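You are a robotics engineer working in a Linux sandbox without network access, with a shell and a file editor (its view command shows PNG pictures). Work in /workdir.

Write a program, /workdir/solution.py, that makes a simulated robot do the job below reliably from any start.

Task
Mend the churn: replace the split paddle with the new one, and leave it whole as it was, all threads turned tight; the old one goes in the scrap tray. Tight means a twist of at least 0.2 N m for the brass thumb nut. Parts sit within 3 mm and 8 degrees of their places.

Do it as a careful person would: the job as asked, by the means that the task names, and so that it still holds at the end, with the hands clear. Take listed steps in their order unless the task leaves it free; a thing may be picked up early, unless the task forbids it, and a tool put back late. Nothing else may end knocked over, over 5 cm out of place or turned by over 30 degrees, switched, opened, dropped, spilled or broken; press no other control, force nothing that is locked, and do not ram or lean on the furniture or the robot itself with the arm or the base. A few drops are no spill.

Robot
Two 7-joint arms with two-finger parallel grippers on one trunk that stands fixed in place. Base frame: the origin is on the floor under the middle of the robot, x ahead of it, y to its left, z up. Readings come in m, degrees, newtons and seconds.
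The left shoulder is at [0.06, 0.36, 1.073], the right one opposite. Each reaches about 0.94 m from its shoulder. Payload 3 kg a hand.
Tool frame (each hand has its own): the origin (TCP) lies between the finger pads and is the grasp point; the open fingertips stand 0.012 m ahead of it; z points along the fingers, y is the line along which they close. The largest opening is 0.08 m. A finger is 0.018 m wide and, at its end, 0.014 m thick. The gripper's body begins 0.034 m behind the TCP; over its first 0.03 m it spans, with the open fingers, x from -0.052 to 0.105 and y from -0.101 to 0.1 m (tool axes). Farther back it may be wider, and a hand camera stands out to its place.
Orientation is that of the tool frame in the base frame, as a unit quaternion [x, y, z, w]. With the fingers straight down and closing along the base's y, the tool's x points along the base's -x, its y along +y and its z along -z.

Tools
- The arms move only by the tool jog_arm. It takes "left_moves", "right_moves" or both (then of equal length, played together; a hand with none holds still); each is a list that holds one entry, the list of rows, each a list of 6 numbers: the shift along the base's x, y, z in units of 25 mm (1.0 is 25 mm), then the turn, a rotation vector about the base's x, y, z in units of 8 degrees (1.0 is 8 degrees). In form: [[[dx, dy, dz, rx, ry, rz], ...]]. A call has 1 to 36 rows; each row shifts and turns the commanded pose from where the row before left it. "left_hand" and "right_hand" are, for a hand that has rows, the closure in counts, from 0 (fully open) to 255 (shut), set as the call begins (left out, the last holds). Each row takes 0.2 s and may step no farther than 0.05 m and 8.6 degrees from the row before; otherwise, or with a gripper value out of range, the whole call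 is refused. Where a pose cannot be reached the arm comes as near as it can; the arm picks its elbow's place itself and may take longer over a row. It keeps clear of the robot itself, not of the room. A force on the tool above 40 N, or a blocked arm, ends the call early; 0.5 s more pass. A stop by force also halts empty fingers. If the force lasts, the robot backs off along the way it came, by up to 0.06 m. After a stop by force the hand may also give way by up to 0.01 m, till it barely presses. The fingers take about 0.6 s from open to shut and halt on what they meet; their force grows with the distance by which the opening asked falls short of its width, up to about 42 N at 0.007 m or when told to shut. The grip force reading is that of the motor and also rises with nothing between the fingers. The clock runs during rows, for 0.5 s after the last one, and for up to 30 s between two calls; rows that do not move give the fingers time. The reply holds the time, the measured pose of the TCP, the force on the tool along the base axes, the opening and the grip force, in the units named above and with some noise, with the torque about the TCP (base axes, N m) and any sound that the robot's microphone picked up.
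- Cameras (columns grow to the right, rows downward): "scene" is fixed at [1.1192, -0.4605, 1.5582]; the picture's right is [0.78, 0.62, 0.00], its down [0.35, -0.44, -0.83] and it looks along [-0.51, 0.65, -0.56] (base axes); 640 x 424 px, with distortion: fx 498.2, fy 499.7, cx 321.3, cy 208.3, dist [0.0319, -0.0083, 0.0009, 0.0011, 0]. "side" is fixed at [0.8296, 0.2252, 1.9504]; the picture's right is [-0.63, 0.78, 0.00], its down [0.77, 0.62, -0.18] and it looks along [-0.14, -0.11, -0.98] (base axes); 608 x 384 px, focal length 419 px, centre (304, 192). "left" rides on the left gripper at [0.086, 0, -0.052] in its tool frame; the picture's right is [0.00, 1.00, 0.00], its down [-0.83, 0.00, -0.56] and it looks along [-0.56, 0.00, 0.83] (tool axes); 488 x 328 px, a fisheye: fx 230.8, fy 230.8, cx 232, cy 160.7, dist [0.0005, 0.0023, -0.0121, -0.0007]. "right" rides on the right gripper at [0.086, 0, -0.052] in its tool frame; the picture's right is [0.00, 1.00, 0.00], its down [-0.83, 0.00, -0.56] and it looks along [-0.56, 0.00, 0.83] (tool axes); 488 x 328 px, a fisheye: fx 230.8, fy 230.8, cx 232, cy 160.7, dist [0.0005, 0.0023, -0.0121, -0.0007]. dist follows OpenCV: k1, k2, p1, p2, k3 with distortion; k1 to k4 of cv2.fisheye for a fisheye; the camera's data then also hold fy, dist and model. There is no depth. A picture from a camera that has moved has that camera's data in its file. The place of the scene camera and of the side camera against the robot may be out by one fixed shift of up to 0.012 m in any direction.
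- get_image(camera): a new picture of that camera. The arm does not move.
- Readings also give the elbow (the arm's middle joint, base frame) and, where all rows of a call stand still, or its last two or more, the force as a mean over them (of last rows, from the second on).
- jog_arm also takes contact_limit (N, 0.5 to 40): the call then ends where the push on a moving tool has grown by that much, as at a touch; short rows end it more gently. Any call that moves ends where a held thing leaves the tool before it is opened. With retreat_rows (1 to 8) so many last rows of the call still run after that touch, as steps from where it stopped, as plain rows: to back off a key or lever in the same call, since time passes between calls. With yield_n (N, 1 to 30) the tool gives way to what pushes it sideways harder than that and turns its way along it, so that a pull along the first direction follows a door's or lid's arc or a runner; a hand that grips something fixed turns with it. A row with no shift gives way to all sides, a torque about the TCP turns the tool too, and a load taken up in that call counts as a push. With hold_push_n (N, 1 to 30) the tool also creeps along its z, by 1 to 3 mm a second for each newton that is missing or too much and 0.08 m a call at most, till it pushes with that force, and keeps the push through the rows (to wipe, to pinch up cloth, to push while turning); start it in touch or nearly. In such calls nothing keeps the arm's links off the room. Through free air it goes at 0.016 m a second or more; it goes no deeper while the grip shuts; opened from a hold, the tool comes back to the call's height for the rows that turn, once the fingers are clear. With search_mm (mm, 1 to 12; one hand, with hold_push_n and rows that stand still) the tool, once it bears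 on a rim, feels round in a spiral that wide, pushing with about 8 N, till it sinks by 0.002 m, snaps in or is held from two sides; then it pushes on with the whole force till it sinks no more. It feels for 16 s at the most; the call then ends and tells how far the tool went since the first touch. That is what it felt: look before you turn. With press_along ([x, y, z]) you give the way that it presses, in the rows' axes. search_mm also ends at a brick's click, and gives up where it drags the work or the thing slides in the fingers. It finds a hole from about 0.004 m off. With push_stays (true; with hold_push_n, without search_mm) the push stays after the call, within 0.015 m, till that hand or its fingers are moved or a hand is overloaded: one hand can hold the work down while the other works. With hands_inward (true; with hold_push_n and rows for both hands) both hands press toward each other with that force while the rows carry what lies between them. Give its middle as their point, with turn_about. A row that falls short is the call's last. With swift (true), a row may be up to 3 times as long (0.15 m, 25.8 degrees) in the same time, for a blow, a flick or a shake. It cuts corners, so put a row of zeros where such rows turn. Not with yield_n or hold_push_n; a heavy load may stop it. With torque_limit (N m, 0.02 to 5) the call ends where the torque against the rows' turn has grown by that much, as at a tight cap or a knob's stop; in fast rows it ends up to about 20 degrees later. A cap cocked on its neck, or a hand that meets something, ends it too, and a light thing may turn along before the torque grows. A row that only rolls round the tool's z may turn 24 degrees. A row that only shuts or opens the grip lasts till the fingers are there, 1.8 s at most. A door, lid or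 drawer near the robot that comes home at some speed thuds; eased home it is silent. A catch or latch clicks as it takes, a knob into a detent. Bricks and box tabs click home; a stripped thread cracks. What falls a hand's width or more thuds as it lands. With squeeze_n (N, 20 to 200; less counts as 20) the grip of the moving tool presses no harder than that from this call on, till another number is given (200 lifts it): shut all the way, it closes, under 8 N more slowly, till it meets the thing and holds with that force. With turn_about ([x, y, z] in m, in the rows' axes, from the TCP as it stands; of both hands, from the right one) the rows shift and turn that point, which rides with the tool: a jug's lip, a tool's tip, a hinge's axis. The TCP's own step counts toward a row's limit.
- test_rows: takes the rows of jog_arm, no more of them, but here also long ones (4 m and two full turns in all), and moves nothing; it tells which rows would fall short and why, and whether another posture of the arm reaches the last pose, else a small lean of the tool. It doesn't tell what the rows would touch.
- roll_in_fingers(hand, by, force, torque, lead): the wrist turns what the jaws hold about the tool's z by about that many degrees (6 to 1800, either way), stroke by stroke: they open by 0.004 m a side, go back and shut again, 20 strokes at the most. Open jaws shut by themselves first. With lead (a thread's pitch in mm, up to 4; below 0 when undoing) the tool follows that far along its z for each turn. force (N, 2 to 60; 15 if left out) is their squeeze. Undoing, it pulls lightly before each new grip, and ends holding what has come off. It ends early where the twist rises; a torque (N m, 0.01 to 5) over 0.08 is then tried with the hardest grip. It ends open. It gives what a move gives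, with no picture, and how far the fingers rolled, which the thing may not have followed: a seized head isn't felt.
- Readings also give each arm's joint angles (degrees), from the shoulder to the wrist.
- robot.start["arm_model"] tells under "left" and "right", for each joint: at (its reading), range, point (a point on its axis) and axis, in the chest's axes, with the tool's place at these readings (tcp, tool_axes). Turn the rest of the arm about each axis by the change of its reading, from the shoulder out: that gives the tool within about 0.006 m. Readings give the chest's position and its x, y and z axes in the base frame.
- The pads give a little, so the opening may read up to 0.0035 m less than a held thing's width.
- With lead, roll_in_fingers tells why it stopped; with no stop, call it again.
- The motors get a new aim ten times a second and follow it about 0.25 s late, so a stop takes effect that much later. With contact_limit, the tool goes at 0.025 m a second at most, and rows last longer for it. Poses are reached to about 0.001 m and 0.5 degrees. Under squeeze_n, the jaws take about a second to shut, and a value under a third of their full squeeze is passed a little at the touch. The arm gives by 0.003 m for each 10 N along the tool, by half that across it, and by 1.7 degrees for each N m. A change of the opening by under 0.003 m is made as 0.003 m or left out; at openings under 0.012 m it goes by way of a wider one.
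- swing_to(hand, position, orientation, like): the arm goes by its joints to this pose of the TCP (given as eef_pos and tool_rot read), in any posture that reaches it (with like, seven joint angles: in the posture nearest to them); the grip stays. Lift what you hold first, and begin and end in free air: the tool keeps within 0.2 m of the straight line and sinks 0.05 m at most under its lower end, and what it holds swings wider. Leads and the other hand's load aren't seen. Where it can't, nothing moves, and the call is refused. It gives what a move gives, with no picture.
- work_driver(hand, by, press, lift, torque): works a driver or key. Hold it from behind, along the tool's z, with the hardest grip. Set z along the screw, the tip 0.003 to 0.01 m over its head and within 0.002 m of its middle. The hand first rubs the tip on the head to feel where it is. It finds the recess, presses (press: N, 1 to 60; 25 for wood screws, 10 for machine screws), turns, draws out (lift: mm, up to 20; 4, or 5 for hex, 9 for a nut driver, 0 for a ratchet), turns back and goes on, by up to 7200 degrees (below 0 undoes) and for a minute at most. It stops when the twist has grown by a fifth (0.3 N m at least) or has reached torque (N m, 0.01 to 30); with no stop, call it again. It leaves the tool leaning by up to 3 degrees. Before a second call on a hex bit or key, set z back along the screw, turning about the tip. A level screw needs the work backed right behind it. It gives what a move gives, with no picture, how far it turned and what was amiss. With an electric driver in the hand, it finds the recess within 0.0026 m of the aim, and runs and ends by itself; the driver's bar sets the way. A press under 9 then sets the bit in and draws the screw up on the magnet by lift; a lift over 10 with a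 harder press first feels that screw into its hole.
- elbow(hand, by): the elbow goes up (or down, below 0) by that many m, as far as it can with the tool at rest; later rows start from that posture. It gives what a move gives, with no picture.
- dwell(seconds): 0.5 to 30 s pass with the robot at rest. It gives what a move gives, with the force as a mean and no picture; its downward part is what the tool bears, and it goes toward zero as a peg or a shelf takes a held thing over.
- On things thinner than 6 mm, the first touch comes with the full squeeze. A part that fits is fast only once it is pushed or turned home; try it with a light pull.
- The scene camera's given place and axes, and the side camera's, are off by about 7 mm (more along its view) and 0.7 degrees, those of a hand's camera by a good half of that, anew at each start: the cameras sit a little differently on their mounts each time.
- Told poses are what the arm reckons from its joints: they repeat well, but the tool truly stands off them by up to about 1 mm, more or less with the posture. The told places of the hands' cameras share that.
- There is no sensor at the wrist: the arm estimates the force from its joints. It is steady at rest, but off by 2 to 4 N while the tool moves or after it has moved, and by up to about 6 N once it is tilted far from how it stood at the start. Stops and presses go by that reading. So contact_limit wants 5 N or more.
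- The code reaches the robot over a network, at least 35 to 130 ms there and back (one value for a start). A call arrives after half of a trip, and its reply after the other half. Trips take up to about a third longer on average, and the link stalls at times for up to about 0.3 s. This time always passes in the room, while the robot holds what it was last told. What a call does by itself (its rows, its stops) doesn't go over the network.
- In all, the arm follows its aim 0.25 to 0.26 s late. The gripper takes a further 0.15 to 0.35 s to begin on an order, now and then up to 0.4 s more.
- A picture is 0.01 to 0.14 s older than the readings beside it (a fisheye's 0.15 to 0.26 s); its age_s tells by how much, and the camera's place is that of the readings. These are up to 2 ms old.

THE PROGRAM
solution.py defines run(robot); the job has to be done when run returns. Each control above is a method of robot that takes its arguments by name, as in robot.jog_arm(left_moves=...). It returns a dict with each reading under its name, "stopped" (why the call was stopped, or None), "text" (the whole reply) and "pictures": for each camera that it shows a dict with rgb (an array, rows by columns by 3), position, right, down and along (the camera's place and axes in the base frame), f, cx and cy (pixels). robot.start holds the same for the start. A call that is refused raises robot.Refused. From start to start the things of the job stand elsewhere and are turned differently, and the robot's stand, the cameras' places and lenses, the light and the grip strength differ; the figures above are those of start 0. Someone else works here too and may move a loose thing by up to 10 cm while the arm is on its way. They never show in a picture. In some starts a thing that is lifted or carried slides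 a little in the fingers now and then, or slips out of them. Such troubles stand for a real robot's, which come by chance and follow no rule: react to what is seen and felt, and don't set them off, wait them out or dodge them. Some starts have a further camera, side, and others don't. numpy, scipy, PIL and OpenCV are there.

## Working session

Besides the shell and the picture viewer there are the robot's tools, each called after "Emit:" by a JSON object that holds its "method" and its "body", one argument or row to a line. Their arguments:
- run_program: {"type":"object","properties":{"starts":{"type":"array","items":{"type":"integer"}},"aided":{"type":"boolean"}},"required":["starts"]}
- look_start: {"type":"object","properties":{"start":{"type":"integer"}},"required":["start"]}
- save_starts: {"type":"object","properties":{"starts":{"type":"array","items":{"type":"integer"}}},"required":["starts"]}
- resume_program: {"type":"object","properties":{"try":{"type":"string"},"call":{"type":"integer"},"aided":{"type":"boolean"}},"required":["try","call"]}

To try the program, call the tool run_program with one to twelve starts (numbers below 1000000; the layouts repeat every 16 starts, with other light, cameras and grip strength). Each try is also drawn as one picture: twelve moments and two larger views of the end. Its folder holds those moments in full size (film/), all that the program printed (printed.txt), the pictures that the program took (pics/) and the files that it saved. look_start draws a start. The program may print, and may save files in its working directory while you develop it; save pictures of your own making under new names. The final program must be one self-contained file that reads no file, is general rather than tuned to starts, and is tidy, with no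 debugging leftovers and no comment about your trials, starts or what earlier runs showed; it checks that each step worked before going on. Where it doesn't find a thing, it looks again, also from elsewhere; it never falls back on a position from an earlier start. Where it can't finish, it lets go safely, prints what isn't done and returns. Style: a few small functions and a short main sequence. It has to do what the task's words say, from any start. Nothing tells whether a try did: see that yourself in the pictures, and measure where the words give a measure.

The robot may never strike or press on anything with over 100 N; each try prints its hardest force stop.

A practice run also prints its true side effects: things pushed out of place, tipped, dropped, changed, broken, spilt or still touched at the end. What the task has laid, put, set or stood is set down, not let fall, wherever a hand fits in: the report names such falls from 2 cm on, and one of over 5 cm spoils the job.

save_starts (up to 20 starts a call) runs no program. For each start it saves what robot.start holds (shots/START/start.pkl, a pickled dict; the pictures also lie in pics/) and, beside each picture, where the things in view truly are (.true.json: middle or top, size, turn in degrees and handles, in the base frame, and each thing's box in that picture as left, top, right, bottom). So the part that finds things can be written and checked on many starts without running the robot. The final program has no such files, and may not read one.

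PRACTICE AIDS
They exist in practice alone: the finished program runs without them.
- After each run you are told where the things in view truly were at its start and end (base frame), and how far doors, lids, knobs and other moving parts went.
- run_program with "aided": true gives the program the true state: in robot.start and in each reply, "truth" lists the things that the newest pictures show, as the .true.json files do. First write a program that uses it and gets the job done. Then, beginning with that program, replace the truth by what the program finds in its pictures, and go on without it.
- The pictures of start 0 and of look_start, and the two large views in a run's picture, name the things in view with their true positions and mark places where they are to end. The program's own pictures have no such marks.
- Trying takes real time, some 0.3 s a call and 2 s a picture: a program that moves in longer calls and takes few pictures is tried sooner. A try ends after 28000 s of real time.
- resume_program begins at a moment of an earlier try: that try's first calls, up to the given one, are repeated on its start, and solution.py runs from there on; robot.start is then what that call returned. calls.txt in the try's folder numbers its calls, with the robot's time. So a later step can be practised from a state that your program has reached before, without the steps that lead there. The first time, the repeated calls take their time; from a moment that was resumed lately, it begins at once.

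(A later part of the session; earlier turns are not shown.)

```bash
cd /workdir; cat src/a_head.py src/e_job.py
```

```text
"""Mend the churn: undo the thumb nut, scrap the split paddle, fit the new one and turn the nut tight.

The parts are found by laying edge models over the hand cameras' pictures.
Poses are 4 x 4 matrices in the base frame; a part's origin is the middle of its foot.
"""
from collections import namedtuple
from contextlib import suppress
from copy import copy
from itertools import product, tee

import cv2
import numpy as np
from numpy.linalg import inv, norm
from scipy.spatial.transform import Rotation

MM = 0.001
TABLE_Z = 0.86
WORKSPACE = np.array([(0.50, 0.95), (-0.40, 0.50)])   # the x and y range in which the churn is looked for
MID_BENCH = np.array([(0.64, 0.92), (-0.30, 0.50)])   # mostly bare wood, wherever the churn stands
BENCH = np.array([(-0.10, 0.30), (-0.45, 0.45)])      # the bench's top, counted from the churn


class Trouble(Exception):
    """A step that cannot be finished."""


class OutOfReach(Trouble):
    """A thing lies where neither hand gets at it."""


class Slipped(Trouble):
    """The thing that was carried has left the fingers."""


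# ---------------------------------------------------------------- poses

def pose(place=(0, 0, 0), yaw=0.0, pitch=0.0, roll=0.0):
    T = np.eye(4)
    T[:3, :3] = Rotation.from_euler("ZYX", [yaw, pitch, roll], degrees=True).as_matrix()
    T[:3, 3] = place
    return T


def nudge(steps):
    """Poses from rows of a shift (mm) and a rotation vector (degrees)."""
    steps = np.asarray(steps, float)
    T = np.tile(np.eye(4), steps.shape[:-1] + (1, 1))
    T[..., :3, :3] = Rotation.from_rotvec(steps[..., 3:], degrees=True).as_matrix()
    T[..., :3, 3] = steps[..., :3] * MM
    return T


def apply(T, points):
    return points @ T[..., :3, :3].swapaxes(-1, -2) + T[..., None, :3, 3]


def raised(T, height):
    return pose((0, 0, height)) @ T


def heading(T):
    """The yaw of a pose, read from its y axis so that a pitch leaves it as it is."""
    return np.degrees(np.arctan2(-T[0, 1], T[1, 1]))


def tilt(T):
    """The angle between a pose's z axis and the upright."""
    return np.degrees(np.arccos(np.clip(T[2, 2], -1, 1)))


def turn_between(A, B):
    """The rotation vector, in degrees about the base's axes, that takes A to B."""
    return Rotation.from_matrix(B[:3, :3] @ A[:3, :3].T).as_rotvec(degrees=True)


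def close(A, B, distance, angle):
    return norm(A[:3, 3] - B[:3, 3]) < distance and norm(turn_between(A, B)) < angle


DOWN = pose(pitch=180)   # fingers straight down, the camera on the robot's side


# ---------------------------------------------------------------- the workplace

HOVER = 0.05          # the hand looks at a thing from this far above its grip
SPINDLE_LIFT = 0.075  # draws a paddle clear of the spindle
GAPE = 0.054          # the opening with which the hand comes down
MARGINS = (0.009, 0.003)   # in reach and room: the one preferred, and the least
NUT_GRIP, NUT_WIDTH = pose((0, 0, 0.016)), 0.0272
LOOKOUTS = [("left", 0.52, 0.15), ("left", 0.55, -0.08), ("left", 0.52, 0.42), ("left", 0.68, 0.2),
            ("right", 0.52, -0.25), ("right", 0.68, -0.15)]

# Where a thing may be put: places in the frame of what it goes onto (None for the bench), the best first; the step
# of the turns that will do; how far it comes straight down; how much too high it may come to rest;
# and its tilt (None for as it lay).
Target = namedtuple("Target", "onto places step lift slack tilt", defaults=[0])

# The hand's pose in a thing's frame, the width between the pads, and how awkward the grip is.
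Grip = namedtuple("Grip", "pose width mark")


def grips(holds, width, yaws, mark=0):
    """The grips at these poses of the pads, turned about the thing's axis and with the camera on either side."""
    return [Grip(pose(yaw=yaw) @ hold @ pose(yaw=flip) @ DOWN, width, mark + flip / 15)
            for hold in holds for flip in (0, 180) for yaw in yaws]


def nut_hold(lean):
    """The pads on the knurl, with the fingertips just off the bench whichever way up the nut lies."""
    return pose((-0.005 * np.sin(np.radians(lean)), 0, np.interp(lean, (0, 20, 90, 100), (16, 17.5, 17, 1.5)) * MM),
                pitch=-lean)


# A paddle is best held across the corners of its hub; else by its two ends, by a vane, or across the tips of two.
PADDLE_GRIPS = (
    grips([pose((0, 0, 0.035), pitch=-lean) for lean in range(0, 22, 7)], 0.0368, range(45, 360, 90))
    + grips([pose((-0.014, 0, 0.022), pitch=-90) @ pose(yaw=90)], 0.044, range(0, 360, 15), 50)
    + grips([pose((-0.031, 0, 0.032), pitch=-lean) for lean in range(-21, 92, 7)], 0.006, range(0, 360, 90), 100)
    + grips([pose((-0.027, 0, 0.03), pitch=-lean) for lean in range(0, 131, 10)], 0.065, range(45, 360, 90), 120))
# The nut is held across its knurl; else by its two faces.
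NUT_GRIPS = (
    grips([nut_hold(lean) for lean in range(0, 171, 10)], NUT_WIDTH, range(0, 360, 30))
    + grips([pose((-0.005, 0, 0.009), pitch=-90) @ pose(yaw=90)], 0.018, range(0, 360, 15), 50))
# How the parts may lie after a fall: by themselves (rests), or propped up (leans).
PADDLE_RESTS = [pose(yaw=yaw, pitch=90) @ pose(yaw=45) for yaw in range(90, 270, 15)]
PADDLE_LEANS = [pose(yaw=yaw, pitch=tip) @ pose(yaw=spin)
                for yaw, tip, spin in product(range(0, 360, 20), (20, 40, 60, 80), (15, 45, 75))]
NUT_RESTS = [pose(pitch=180)] + [pose(yaw=yaw, pitch=tip) for yaw, tip in product(range(0, 360, 20), (59, 90))]
NUT_LEANS = [pose(yaw=yaw, pitch=tip) for yaw, tip in product(range(0, 360, 20), (25, 155))]


def gape(grip):
    """How wide the hand opens for a grip."""
    return max(GAPE, grip.width + 0.015)


def turned(T, step):
    """A pose in all its turns about its own z axis."""
    return [T @ pose(yaw=yaw) for yaw in range(0, 360, step)]


class Job:
    """The arms and the things of the job."""

    def __init__(self, robot):
        self.arms = {side: Arm(robot, side) for side in ("left", "right")}
        self.arm = self.arms["left"]
        paddle = 0.025, 0.035, range(0, 90, 15), PADDLE_RESTS, PADDLE_LEANS, PADDLE_GRIPS, PADDLE_SEAT
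        self.churn = Thing("churn", CHURN, darkness, 0.06, 0.07, range(0, 360, 20))
        self.tray = Thing("scrap tray", TRAY, blue, 0.012, 0.07, range(0, 180, 15))
        self.old = Thing("split paddle", PADDLE, weathered, *paddle)
        self.new = Thing("new paddle", PADDLE, orange, *paddle)
        self.nut = Thing("thumb nut", NUT, brassy, 0.01, 0.014, [0], NUT_RESTS, NUT_LEANS, NUT_GRIPS, THREAD_START)
        self.bare = []   # rows of a place on the bench and how much bare wood lies around it

    def around(self, thing=None):
        """The shapes and places of all other things that stand somewhere."""
        return [(other.shape, other.place) for other in (self.churn, self.tray, self.old, self.new, self.nut)
                if other is not thing and other.place is not None]

    def use(self, arm):
        """Gives the bench to this arm; the other one withdraws."""
        for other in self.arms.values():
            if other is not arm and not close(other.aim, other.rest, 0.01, 5):
                other.travel(other.rest)
        self.arm = arm
        return arm


def outlooks(job):
    """The newest picture, and then one from each lookout. A hand that holds something does all the looking."""
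    yield job.arm.view
    for side, x, y in LOOKOUTS:
        if side == job.arm.side or not job.arm.load:
            arm = job.use(job.arms[side])
            arm.travel(arm.within_reach(pose((x, y, 1.22)) @ DOWN), None if arm.load else 0.08)
            yield arm.look()


def spot(job, view, thing):
    """Whether the picture shows the thing; its place is brought up to date."""
    place, support = find(view, thing, job.around(thing))
    if support >= SURE:
        thing.place = place
    return support >= SURE


def seek(job, thing):
    """Looks for a thing from everywhere; the second time round it may lie anywhere and any way up."""
    for _ in range(2):
        if any(spot(job, view, thing) for view in outlooks(job)):
            return
        thing.fallen, thing.refuted = True, []
    raise Trouble(f"the {thing.name} is nowhere to be seen")


def overviews(job, thing):
    """Pictures from over a thing, from three sides."""
    top = pose((*thing.place[:2, 3], TRAVEL_Z))
    arm = job.use(max(job.arms.values(), key=lambda arm: arm.spare_reach(top @ DOWN)))
    for turn in (0, 110, -110):
        arm.travel(arm.within_reach(top @ pose(yaw=arm.middle_yaw(top) + turn) @ DOWN), 0.08)
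        yield arm.look()


def inspect(job, thing):
    """Looks down on a thing and its neighbours, and gives its place; a thing that is not there is sought anew."""
    neighbours = [other for other in (job.tray, job.old, job.new, job.nut)
                  if other is not thing and not on_churn(other) and close(other.place, thing.place, 0.2, 360)]
    for view in overviews(job, thing):
        neighbours = [other for other in neighbours if not spot(job, view, other)]
        if spot(job, view, thing):
            return thing.place
    thing.refuted.append(thing.place)
    thing.place = job.churn.place @ thing.seat
    seek(job, thing)
    return pose()


def on_churn(thing):
    return thing.place[2, 3] > TABLE_Z + 0.06


def note_bare_wood(job, view):
    """Adds the bare wood that a picture shows to what is known of the bench."""
    cells = np.dstack(bare_wood(view, job.nut.area + (0.02, -0.02), job.around()))
    job.bare.extend(cells[::5, ::5].reshape(-1, 4))


def parking(job, thing):
    """Places on bare wood for a thing: first those that are roomy and near the churn."""
    places, bare = np.hsplit(np.array(job.bare), [3])
    room = np.minimum(bare[:, 0], clearance(places, job.around(thing))) - thing.radius
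    marks = 3 * np.minimum(room, 0.045) - norm(places - job.churn.place[:3, 3], axis=-1)
    best = []
    for place in places[room > 0.025][np.argsort(-marks[room > 0.025])]:
        if all(norm(place - other) > 0.035 for other in best):
            best.append(place)
    return Target(None, [pose(place) for place in best], 30, HOVER, 0.005)


def stopovers(job, thing):
    """Where to set a thing down for a better grip: upright, nearly so, on its side, or at least nearer."""
    target = parking(job, thing)
    return [target._replace(tilt=angle) for angle in (0, 10, 20, 90, 100, None)]


# ---------------------------------------------------------------- carrying

def frame_of(target):
    return target.onto.place if target.onto else pose()


def can_be_righted(job, thing, T):
    """Whether a thing that is laid down so stands, or leaves room for a hand to lean in from where its top points."""
    x, y, _ = T[:3, 2] - (0.1, 0, 0)
    hand = pose((*T[:2, 3], TABLE_Z + 0.02), np.degrees(np.arctan2(-y, -x)), -30) @ DOWN
    return tilt(T) < 45 or any(arm.can_work(hand, 0.08, HOVER, job.around(thing), MARGINS[0])
                               for arm in job.arms.values())


def stance_for(thing, grip, angle):
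    """How a thing stands when it is tipped by this angle in the way that brings the hand upright."""
    if angle is None:
        return standing(thing.shape, thing.place if tilt(thing.place) > 10 else pose())
    axis = np.cross((0, 0, 1), grip.pose[:3, 2])
    return standing(thing.shape, nudge(np.r_[0, 0, 0, angle * axis / (norm(axis) + 1e-9)]))


def goal_for(job, arm, thing, grip, target, margins):
    """The goal, in the target's frame, that the hand can serve with this grip and the least turning, or None."""
    frame, others, yaw = frame_of(target), job.around(thing), arm.numbers(arm.aim)[3]
    stance = stance_for(thing, grip, target.tilt)
    for margin, place in product(margins, target.places):
        if hand_room(frame @ place @ stance @ grip.pose, gape(grip)) > margin:
            for goal in sorted([T @ stance for T in turned(place, target.step)],
                               key=lambda T: abs(arm.numbers(frame @ T @ grip.pose)[3] - yaw)):
                if (arm.can_work(frame @ goal @ grip.pose, gape(grip), target.lift, others, margin)
                        and (target.onto or can_be_righted(job, thing, frame @ goal))):
                    return goal
    return None


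def can_take(job, arm, thing, grip, opening, margin):
    """Whether the hand gets to a thing with this grip, and its fingers meet nothing else as they shut."""
    hold = thing.place @ grip.pose
    return arm.can_work(hold, opening, draw_for(thing), job.around(), margin) and all(
        hand_room(hold, width, job.around(thing)) > margin for width in np.linspace(grip.width, opening, 8))


def plan(job, thing, target, failed):
    """The arm, grip and opening to take a thing with: suited to the target, else to a stopover, else None."""
    def failures(grip):
        return sum(close(thing.place @ grip.pose, T, 0.01, 15) for T in failed)

    def awkwardness(option):
        arm, grip, narrow, margin = option
        hold = thing.place @ grip.pose
        return (grip.mark - tilt(hold) + abs(heading(hold @ DOWN)) / 15 + 10 * (arm.side == "right") + 15 * narrow
                + 25 * (margin < MARGINS[0]) + 200 * failures(grip))

    untried = [grip for grip in thing.grips if failures(grip) < 2]
    ranked = sorted(product(job.arms.values(), untried, (False, True), MARGINS), key=awkwardness)
    ranked = ((arm, grip, grip.width + 0.009 if narrow else gape(grip), margin) for arm, grip, narrow, margin in ranked)
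    usable = ((arm, grip, opening, margin) for arm, grip, opening, margin in ranked
              if can_take(job, arm, thing, grip, opening, margin))
    targets = [target, *stopovers(job, thing)]
    for aim, options in zip(targets, tee(usable, len(targets))):
        for arm, grip, opening, margin in options:
            if goal_for(job, arm, thing, grip, aim, [margin]) is not None:
                return arm, grip, opening
    return None


def draw_for(thing):
    """How far a thing is lifted straight up."""
    return SPINDLE_LIFT if on_churn(thing) else HOVER


def pick(job, thing, target):
    """Takes a thing up; it is looked at once more from just above, since it may have been moved."""
    failed, inspected = [], pose()
    for _ in range(14):
        choice, certain = plan(job, thing, target, failed), close(thing.place, inspected, 0.02, 360)
        if choice is None and certain:
            raise OutOfReach(f"neither hand gets at the {thing.name}")
        if choice:
            arm, grip, opening = choice
            job.use(arm).travel(raised(thing.place @ grip.pose, HOVER), opening)
        if not (choice and (spot(job, arm.look(), thing) or certain)):
            inspected = inspect(job, thing)
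            continue
        hold = thing.place @ grip.pose
        top = raised(hold, HOVER)
        if not (close(arm.tool, top, 0.012, 8) and can_take(job, arm, thing, grip, opening, 0)):
            continue
        arm.settle(top, 1.2 * MM)
        if arm.lower(hold[2, 3], 0.003) and arm.grip(grip.width):
            arm.carry(thing, grip)
            if arm.feel(draw_for(thing), 15):
                return
        failed.append(hold)
        arm.release(opening)
        arm.lift(top[2, 3] - arm.aim[2, 3])
        inspected = inspect(job, thing)
    raise Trouble(f"the {thing.name} cannot be picked up")


def sight(job, target):
    """Looks how the held thing sits in the fingers, and gives the target's frame as the same picture shows it."""
    arm = job.arm
    carried, support = find_in_hand(arm.look(), arm.load, arm.held.pose)
    if support >= SURE:
        arm.held = arm.held._replace(pose=inv(carried) @ arm.tool)
    arm.load.place = arm.tool @ inv(arm.held.pose)
    if target.onto is job.churn:
        place, support = find_near(arm.view, job.churn, job.churn.place, job.around(job.churn))
        return place if support >= SURE else job.churn.place
    if target.onto:
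        seek(job, target.onto)
    return frame_of(target)


def lower_onto(job, target, height):
    """Lowers the held thing till it rests; on the spindle it feels round for the hole if it has to."""
    arm = job.arm
    if arm.lower(height - 0.003, 0.003 + target.slack):
        return True
    if target.onto is job.churn:
        arm.follow([arm.aim] * 2, hold_push_n=7, search_mm=4, press_along=[0, 0, -1])
    return arm.tool[2, 3] < height + target.slack


def put(job, target):
    """Sets the held thing down and lets go; False if the hand cannot serve the target as it holds the thing."""
    arm, thing = job.arm, job.arm.load
    for _ in range(7):
        goal = goal_for(job, arm, thing, arm.held, target, MARGINS)
        if goal is None:
            return False
        arm.travel(raised(frame_of(target) @ goal @ arm.held.pose, target.lift))
        goal = sight(job, target) @ goal
        hand = goal @ arm.held.pose
        top = raised(hand, target.lift)
        if not (close(arm.tool, top, 0.012, 8)
                and arm.can_work(hand, gape(arm.held), target.lift, job.around(thing), 0)):
            continue
        arm.settle(top, target.slack / 4)
        if lower_onto(job, target, hand[2, 3]):
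            thing.place = goal
            arm.release(gape(arm.held))
            arm.lift(HOVER)
            return True
        arm.feel(top[2, 3] - arm.aim[2, 3], 20)
        if not target.onto:
            target = target._replace(places=[T for T in target.places if not close(T, goal, 0.08, 360)])
    return False


def set_aside(job):
    """Sets the held thing down on bare wood."""
    if not any(put(job, stopover) for stopover in stopovers(job, job.arm.load)):
        raise Trouble(f"the {job.arm.load.name} cannot be set down")


def carry(job, thing, target):
    """Brings a thing to the target and sees that it is there; takes it up again if it is not."""
    for _ in range(8):
        try:
            if not job.arm.load:
                pick(job, thing, target)
            arrived = put(job, target)
            if not arrived:
                set_aside(job)
        except Slipped as slip:
            print(f"{slip}; looking for it")
            job.arm.follow([job.arm.aim], job.arm.held.width + 0.008)
            arrived, thing.place = False, job.churn.place @ thing.seat
        meant, thing.fallen, thing.refuted = thing.place, not arrived or tilt(thing.place) > 10, []
        job.arm.look()
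        seek(job, thing)
        if arrived and close(thing.place, meant, 0.003 if target.onto is job.churn else 0.015, 360):
            return
    raise Trouble(f"the {thing.name} does not stay in its place")


# ---------------------------------------------------------------- the thumb nut on its stud

STROKE = 2 * TWIST
CLIMB = PITCH * STROKE / 360
TIGHT = 0.27   # N m, with something in hand for the error of the reading


def take_hold(job, way):
    """Grips the nut on its stud, with the wrist wound back for a full stroke (way 1 undoes, -1 tightens)."""
    arm = job.use(job.arms["left"])
    hold = pose(job.nut.place[:3, 3]) @ NUT_GRIP
    yaw = arm.middle_yaw(hold) - way * TWIST
    if not close(arm.aim, hold, 0.07, 360) or tilt(arm.aim) < 178:
        arm.travel(raised(hold, HOVER) @ DOWN, GAPE)
    arm.roll(yaw - arm.numbers(arm.aim)[3])
    hold = hold @ pose(yaw=yaw) @ DOWN
    if arm.aim[2, 3] > hold[2, 3] + 0.006:
        arm.settle(raised(hold, 0.025), 1.0 * MM)
        arm.lower(hold[2, 3], 0.003)
    arm.settle(hold, 1.2 * MM)
    if not arm.grip(NUT_WIDTH):
        raise Trouble("the fingers do not find the thumb nut on its stud")


def twist_borne(job):
    """Leans on the nut in small steps, and gives the twist that it stood.

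    The reading drifts as the arm moves, so the twist is what it loses when the fingers open at rest.
    """
    arm, borne = job.arm, 0.0
    take_hold(job, -1)
    slack = arm.twist
    for _ in range(60):
        arm.roll(-2)
        if arm.twist - slack > TIGHT:
            loaded = arm.twist
            arm.release(0.038)
            slack, borne = arm.twist, loaded - arm.twist
            if borne > TIGHT:
                return borne
            arm.grip(NUT_WIDTH)
    arm.release(0.038)
    return borne


# ---------------------------------------------------------------- the steps

def calibrate(job):
    """Finds how each camera sits on its hand, from where the fingers show, and how it renders the wood."""
    for arm in job.arms.values():
        arm.mount, support = mount_from_fingers(arm.view)
        if support < 0.6:
            job.use(arm).travel(pose((0.6, 0.25 * arm.sign, 1.15)) @ DOWN)
            arm.mount, support = mount_from_fingers(arm.look())
        arm.view.mount = arm.mount
        arm.view.wood = arm.wood = wood_colour(arm.view)
    job.use(job.arms["left"])


def place_churn(job, place):
    """Notes where the churn stands, and with it its parts and the bench."""
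    job.churn.place, job.old.place, job.nut.place = place, place @ PADDLE_SEAT, place @ NUT_SEAT
    for thing in (job.tray, job.old, job.new, job.nut):
        thing.area = place[:2, 3:] + BENCH


def measure_churn(job, whole):
    """Looks at the churn closely from two opposite sides, which also trues up the left camera."""
    arm = job.use(job.arms["left"])
    arm.travel(pose(job.nut.place[:3, 3]) @ raised(NUT_GRIP, 0.04) @ DOWN, GAPE)
    views = [arm.look()]
    churn, _ = find_near(arm.view, whole, whole.place, ())
    arm.roll(-170)
    arm.follow([arm.aim])
    views.append(arm.look())
    sightings = [(view, view.visible(whole.shape, churn)) for view in views]
    x, support = adjust(sightings, lambda x: [inv(view.tool @ nudge(x[6:]) @ arm.mount) @ churn @ nudge(x[:6])
                                              for view in views], (2, 2, 1, 0, 0, 1, 0.3, 0.3, 0.3, 0.5, 0.5, 0.5))
    if support >= SURE:
        arm.mount = nudge(x[6:]) @ arm.mount
        place_churn(job, churn @ nudge(x[:6]))
        for view in views:
            note_bare_wood(job, view)
    return support >= SURE


def survey(job):
    """Finds the churn, bare wood for the nut, the tray and the new paddle."""
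    for _ in range(3):
        job.churn.place = job.old.place = job.nut.place = None
        job.bare.clear()
        whole = Thing("churn", WHOLE_CHURN, darkness, 0.06, 0.07, range(0, 360, 20))
        seek(job, whole)
        whole.place = max((find_near(job.arm.view, whole, T, ()) for T in turned(whole.place, 90)),
                          key=lambda fit: fit[1])[0]
        place_churn(job, whole.place)
        for view in outlooks(job):
            note_bare_wood(job, view)
            if len(parking(job, job.new).places) > 5:
                break
        seek(job, job.tray)
        seek(job, job.new)
        if measure_churn(job, whole):
            return
    raise Trouble("the churn does not show clearly from close by")


def undo_nut(job):
    """Unscrews the nut stroke by stroke, till a light pull brings it away."""
    arm = job.arms["left"]
    for _ in range(16):
        take_hold(job, 1)
        if arm.roll(STROKE, CLIMB):
            job.nut.place = raised(job.nut.place, CLIMB)
        if arm.feel(0.02, 8) or arm.empty:
            with suppress(Slipped):   # the next step looks for a nut that is not in the hand
                arm.carry(job.nut, Grip(NUT_GRIP @ DOWN, NUT_WIDTH, 0))
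            return
        arm.release(0.038)
    raise Trouble("the thumb nut does not come off")


def park_nut(job):
    """Puts the nut by. One that has fallen where no hand fits waits there till the paddles are out of the way."""
    try:
        carry(job, job.nut, parking(job, job.nut))
    except OutOfReach as why:
        print(f"For now {why}.")


def scrap_old_paddle(job):
    """Sets the split paddle down in the tray, and sees that the tray is still under it."""
    floor = [pose((x, y, 0.005)) for x, y in [(0, 0), (0, 0.015), (0, -0.015), (0.02, 0), (-0.02, 0)]]
    for _ in range(3):
        carry(job, job.old, Target(job.tray, floor, 30, HOVER, 0.007, None))
        seek(job, job.tray)
        if close(job.old.place, job.tray.place, 0.065, 360):
            return
    raise Trouble("the split paddle does not stay in the scrap tray")


def fit_new_paddle(job):
    """Sets the new paddle on the spindle, once the nut is out of its way."""
    if on_churn(job.nut):
        carry(job, job.nut, parking(job, job.nut))
    carry(job, job.new, Target(job.churn, [PADDLE_SEAT], 90, SPINDLE_LIFT, 0.0025))


def seat_nut(job):
    """Sets the nut on the start of its thread."""
    carry(job, job.nut, Target(job.churn, [THREAD_START], 30, 0.02, 0.0025))


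def tighten_nut(job):
    """Runs the nut down till the pads slip on it, sees that it is home, and measures the twist."""
    arm, home = job.arms["left"], job.churn.place @ NUT_SEAT
    gap = THREAD_START[2, 3] - NUT_SEAT[2, 3]
    for _ in range(4):
        for _ in range(int(gap / CLIMB) + 2):
            job.nut.place = raised(home, gap)
            take_hold(job, -1)
            arm.roll(-STROKE, -min(CLIMB, gap))
            arm.release(0.038)
            gap = max(gap - CLIMB, 0)
        twist = twist_borne(job)
        arm.lift(0.03)
        seen, support = find_near(arm.look(), job.nut, home, job.around(job.nut))
        gap = max(seen[2, 3] - home[2, 3], 0) if support >= SURE else 0
        if twist > TIGHT and support >= SURE and close(seen, home, 0.002, 360):
            print(f"The thumb nut is home and stands a twist of {twist:.2f} N m.")
            return
    raise Trouble("the thumb nut does not turn tight")


def withdraw(job):
    """Sets down what is still held, and takes both hands clear."""
    if job.arm.load:
        set_aside(job)
    job.arm.release(GAPE)
    job.arm.lift(0.02)
    job.use(None)


STEPS = (calibrate, survey, undo_nut, park_nut, scrap_old_paddle, fit_new_paddle, seat_nut, tighten_nut)


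def run(robot):
    job, left = Job(robot), list(STEPS)
    try:
        while left:
            left[0](job)
            left.pop(0)
        print("The churn is mended.")
    except (Trouble, robot.Refused) as why:
        print(f"Stopped: {why}. Not done:", ", ".join(step.__name__.replace("_", " ") for step in left))
    try:
        withdraw(job)
    except (Trouble, robot.Refused) as why:
        print(f"The hands are not clear: {why}")
```

```bash
cd /workdir; cat src/d_arm.py; cat dev/p9.py; cat dev/lg.sh; cat dev/build.sh
```

```text
# ---------------------------------------------------------------- the arms

TRAVEL_Z = TABLE_Z + 0.22    # of an empty hand's TCP
CLEAR_Z = TABLE_Z + 0.18     # of a load's lowest point: over the spindle, even if the load sags
WRIST_REACH = 0.719          # from the shoulder
TWIST = 147                  # how far the last joint may turn to either side of its middle


def lattice(xs, ys, zs):
    return np.stack(np.meshgrid(xs, ys, zs), -1).reshape(-1, 3) * MM


# Points on the hand behind its fingers, in the tool's frame.
PALM = np.vstack([lattice((-28, -14, 0, 14, 28), np.linspace(-100, 100, 17), [-34]),
                  lattice((-28, 28), np.linspace(-100, 100, 17), (-50, -66, -82, -105)),
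                  lattice((-52, -40), (-25, -12, 0, 12, 25), (-43, -58, -73, -90, -110)),
                  lattice((42, 56, 70, 84, 97), (-25, -12, 0, 12, 25), [-47]),
                  lattice((56, 80, 105), (-25, 0, 25), (-62, -80))])


def fingers(opening):
    """Points on both fingers, in the tool's frame."""
    gap = opening / MM / 2
    left = np.vstack([lattice((-9, 0, 9), gap + np.array([0, 7, 14]), (12, 4, -5)),
                      lattice((-9, 9), gap + np.array([4, 13, 22]), [-15]),
                      lattice((-9, 9), gap + np.array([9, 29]), [-25])])
    return np.vstack([left, left * (1, -1, 1)])


def headroom(points, placed=()):
    """The least gap between the points and the bench or the placed shapes."""
    height = points[..., 2].min() - TABLE_Z
    return min(height, clearance(points, placed).min()) if height > 0 else height


def hand_room(T, opening, placed=()):
    """The same for the hand in one or many poses; the fingers need but a third of the palm's gap."""
    return min(3 * headroom(apply(T, fingers(opening)), placed), headroom(apply(T, PALM), placed))


class Arm:
    """One arm with its last readings, the pose it was last told (aim) and its newest picture."""

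    def __init__(self, robot, side):
        self.robot, self.side, self.sign = robot, side, 1 if side == "left" else -1
        self.shoulder = np.add(robot.start["chest position"], robot.start["arm_model"][side]["point"][1])
        self.rest = pose((0.42, 0.42 * self.sign, 1.25)) @ DOWN
        self.mount, self.wood = MOUNT, 0      # its camera's place, and the bench's colour in that camera
        self.load, self.held = None, None     # the thing that it carries, and the grip on it
        self.read(robot.start)
        self.aim = self.tool
        self.view = View(robot.start["pictures"][side], self.tool, self.opening, self.mount, self.wood)

    def read(self, reply):
        """Takes in a reply's readings, and notices if the load has gone."""
        self.tool = pose(reply[self.side + "_eef_pos"])
        self.tool[:3, :3] = Rotation.from_quat(reply[self.side + "_tool_rot"]).as_matrix()
        self.opening, self.stopped = reply[self.side + "_gripper_width"], reply["stopped"]
        self.twist, self.empty = reply[self.side + "_ft_torque"][2], self.is_empty(reply)
        if self.load and self.empty and self.is_empty(self.robot.dwell(seconds=0.5)):
            thing, self.load, self.aim = self.load, None, self.tool
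            raise Slipped(f"the {thing.name} slipped out of the fingers")

    def is_empty(self, reply):
        return reply[self.side + "_gripper_force"] < 5 or reply[self.side + "_gripper_width"] < 0.003

    def look(self):
        picture = self.robot.get_image(camera=self.side)["pictures"][self.side]
        self.view = View(picture, self.tool, self.opening, self.mount, self.wood)
        return self.view

    def middle_yaw(self, T):
        """The hand's yaw at this place with the last joint in the middle of its range."""
        x, y, _ = T[:3, 3] - self.shoulder
        return np.degrees(np.arctan2(y, x)) - 45 * self.sign

    def numbers(self, T):
        """Place, yaw, pitch and roll of a hand that points down; the yaw is counted from the middle yaw."""
        R, middle = (T @ DOWN)[:3, :3], self.middle_yaw(T)
        yaw, pitch, roll = np.degrees(np.arctan2([R[1, 0], -R[2, 0], R[2, 1]], [R[0, 0], norm(R[2, 1:]), R[2, 2]]))
        return np.r_[T[:3, 3], middle + (yaw - middle + 180) % 360 - 180, pitch, roll]

    def wrist(self, T):
        """Where the wrist is with the hand in this pose."""
        flange = T[:3, 3] - 0.207 * T[:3, 2]
        back = np.cross(T[:3, 2], np.cross(self.shoulder - flange, T[:3, 2]))
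        return flange + 0.088 * back / norm(back)

    def spare_reach(self, T):
        return WRIST_REACH - norm(self.wrist(T) - self.shoulder)

    def within_reach(self, T):
        """The pose, drawn toward the shoulder as far as it has to be."""
        for _ in range(3):
            way = (self.shoulder - T[:3, 3]) * (1, 1, 0)
            T = pose(way / norm(way) * max(0.008 - self.spare_reach(T), 0)) @ T
        return T

    def above(self, T):
        """The pose from which the hand travels; a load is lifted no higher than it has to be."""
        rise = TRAVEL_Z - T[2, 3]
        if self.load:
            points = np.vstack([PALM, apply(inv(self.held.pose), self.load.shape.edges[:, :3] * MM)])
            rise = CLEAR_Z - apply(T, points)[:, 2].min()
        return self.within_reach(raised(T, max(rise, 0)))

    def can_work(self, T, opening, lift, placed, margin):
        """Whether the hand can come down to this pose with a margin, the last stretch (lift) straight."""
        if T[2, 2] > -0.33 or hand_room(T, opening) <= margin:
            return False
        top, twist = raised(T, lift), abs(self.numbers(T)[3] - self.middle_yaw(T))
        if min(self.spare_reach(T), self.spare_reach(top), (TWIST + 12 - twist) * MM) < margin:
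            return False
        wrist = self.wrist(T)
        limb = np.vstack([np.linspace(T[:3, 3] - 0.16 * T[:3, 2], wrist, 4),
                          np.linspace(wrist, wrist + 0.3 * (self.shoulder - wrist), 8)])
        if min(headroom(limb, placed) - 0.06, hand_room(T, opening, placed)) <= margin:
            return False
        way = self.path(T, top, 0.012) + self.path(top, self.above(top), 0.012)
        return hand_room(np.array(way), opening, placed) > margin

    def path(self, A, B, step):
        """Poses from A to B, at most a step apart."""
        a, b = self.numbers(A), self.numbers(B)
        count = int(np.ceil(max(norm(b[:3] - a[:3]) / step, norm(b[3:] - a[3:]) / 7.5, 1e-6)))
        return [pose(x[:3], *x[3:]) @ DOWN for x in np.linspace(a, b, count + 1)[1:]]

    def follow(self, path, opening=None, **options):
        """Plays a path of poses; False if the arm was stopped on the way."""
        if opening is not None:
            options[self.side + "_hand"] = round(255 * (1 - opening / 0.08))
        for first in range(0, len(path), 36):
            steps = [self.aim, *path[first:first + 36]]
            rows = [np.r_[(B - A)[:3, 3] / 0.025, turn_between(A, B) / 8].tolist() for A, B in zip(steps, steps[1:])]
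            self.aim = steps[-1]
            self.read(self.robot.jog_arm(**{self.side + "_moves": [rows]}, **options))
            if self.stopped or "hold_push_n" in options or not close(self.aim, self.tool, 0.007, 4):
                self.aim = self.tool
            if self.stopped:
                return False
        return True

    def travel(self, goal, opening=None):
        """Goes to the goal, by way of the travel height unless it is near."""
        for _ in range(3):
            path, near = [], close(self.aim, goal, 0.03, 15)
            if not near:
                start, end = self.above(self.aim), self.above(goal)
                path = self.path(self.aim, start, 0.035) + [self.above(T) for T in self.path(start, end, 0.035)]
            path += self.path((path or [self.aim])[-1], goal, 0.03) + [goal]
            if self.follow(path, opening) and close(self.tool, goal, 0.005, 3):
                return
            self.aim = self.tool
        raise Trouble(f"the {self.side} arm does not get to its place")

    def settle(self, goal, tolerance):
        """Goes to a goal nearby and takes out what the arm falls short by."""
        if not close(self.aim, goal, 0.3 * MM, 0.2):
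            self.follow(self.path(self.aim, goal, 0.02))
        for _ in range(3):
            if close(self.tool, goal, tolerance, 0.8):
                return
            aim = self.numbers(self.aim) + 0.7 * (self.numbers(goal) - self.numbers(self.tool))
            self.follow(self.path(self.aim, pose(aim[:3], *aim[3:]) @ DOWN, 0.02))

    def feel(self, rise, force):
        """Goes straight up (or down) till something resists; False if it does."""
        return self.follow(self.path(self.aim, raised(self.aim, rise), 0.005), contact_limit=force)

    def lower(self, height, slack):
        """Feels its way down to a height of the TCP; whether it came within slack of it."""
        for _ in range(2):
            self.feel(height - self.tool[2, 3], 8)
            if self.tool[2, 3] < height + slack:
                return True
        return False

    def lift(self, rise):
        self.follow(self.path(self.aim, raised(self.aim, rise), 0.02))

    def roll(self, angle, rise=0.0, **options):
        """Turns the hand about the upright through its TCP; False if it was stopped."""
        shares = np.linspace(0, 1, int(abs(angle) // 23) + 2)[1:]
        place = self.aim[:3, 3]
        return self.follow([pose(place + (0, 0, rise * s), angle * s) @ pose(-place) @ self.aim for s in shares],
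                           **options)

    def grip(self, width):
        """Shuts the fingers; whether they have met something of this width."""
        self.follow([self.aim], opening=0)
        return -0.0035 < self.opening - width < 0.002

    def carry(self, thing, grip):
        """Takes the gripped thing as its load, and eases the jaws so that they cannot snap it away if it slips."""
        self.load, self.held = thing, grip
        if self.opening > 0.015:
            self.follow([self.aim], self.opening - 0.0016)

    def release(self, opening):
        self.load = None
        for _ in range(3):
            self.follow([self.aim], opening)
            if self.opening > opening - 0.004:
                return
        raise Trouble(f"the {self.side} hand does not open")


# parking choice from logged survey pictures: first good view (old) against all survey views
import sys,re,ast
exec(open('dev/mock.py').read().split('class View:')[0])
for r in sorted(glob.glob('runs/029_*')+glob.glob('runs/03[02]_*'))[int(sys.argv[1])::2]:
    txt=open(r+'/log.txt').read(); L=pickle.load(open(r+'/log.pkl','rb'))
    pl=[ast.literal_eval(m) for m in re.findall(r'places (\{.*?\}) mount',txt)]
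    P=lambda x: pose(np.array(x[:3])*MM,*x[3:])
    s=pl[1]; last=int(re.findall(r'#(\d+) ',txt.split('===== undo_nut')[0])[-1])
    V=View; View=lambda *a: None; job=Job(Mock(0)); View=V; place_churn(job,P(s['churn'])); job.tray.place=P(s['scrap tray']); job.new.place=P(s['new paddle'])
    e0=[e for e in L if e['n']==0 and e['side']=='left'][0]; mount=[f['mount'] for e in L if e['side']=='left' for f in e.get('finds',[])][0]
    wood=wood_colour(View(e0['pic'],e0['tool'],e0['w'],mount,0)); maps=[]
    for e in L:
        if e['n']<=last and e['side']=='left':
            maps.append([p[::5,::5] for p in bare_wood(View(e['pic'],e['tool'],e['w'],mount,wood),job.nut.area+(.02,-.02),job.around())])
    job.bare=maps[0][0],np.max([m[1] for m in maps],0)
    def info(p):
        route=np.linspace(job.churn.place[:3,3],p,30); route[:,2]=TABLE_Z+.01
        return '%4.0f %4.0f clear %3.0f'%(*((p-job.churn.place[:3,3])[:2]*1e3),clearance(route,[(TRAY,job.tray.place),(PADDLE,job.new.place)]).min()*1e3)
    old=P(pl[3]['thumb nut'])[:3,3] if len(pl)>3 else np.zeros(3)
    print(r[5:].ljust(13),'L%2d'%(int(r.split('start')[1])%16),'old',info(old),' | new',info(parking(job,job.nut).places[0][:3,3]),len(maps))
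#!/bin/bash
# lg.sh run from to thing
awk -v a="^#$2 " -v b="^#$3 " '$0~a{f=1} $0~b{f=0} f' /workdir/runs/$1/log.txt | grep -E "plan|find |truth|>>>|STOP|_hand': 255|${5:-zzzz}" | python3 -c "
import sys,re
p=None
for l in sys.stdin:
    l=l.rstrip()
    if 'truth' in l:
        m=re.search(r\"'$4[^']*': (\([^)]*\))\",l); l='   truth '+(m.group(1) if m else '-')
        if l==p: continue
        p=l
    l=re.sub(r' F\[.*\] w',' w',l); l=re.sub(r'find [a-z ]+: \(\[[^]]*\], .mid., ','find (',l); l=re.sub(r' +',' ',l)
    print(l[:150])
"
#!/bin/bash
cd /workdir; cat src/*.py > solution.py
[ "$1" = dev ] && cat dev/shim.py >> solution.py
python3 -m py_compile solution.py && wc -l solution.py
```

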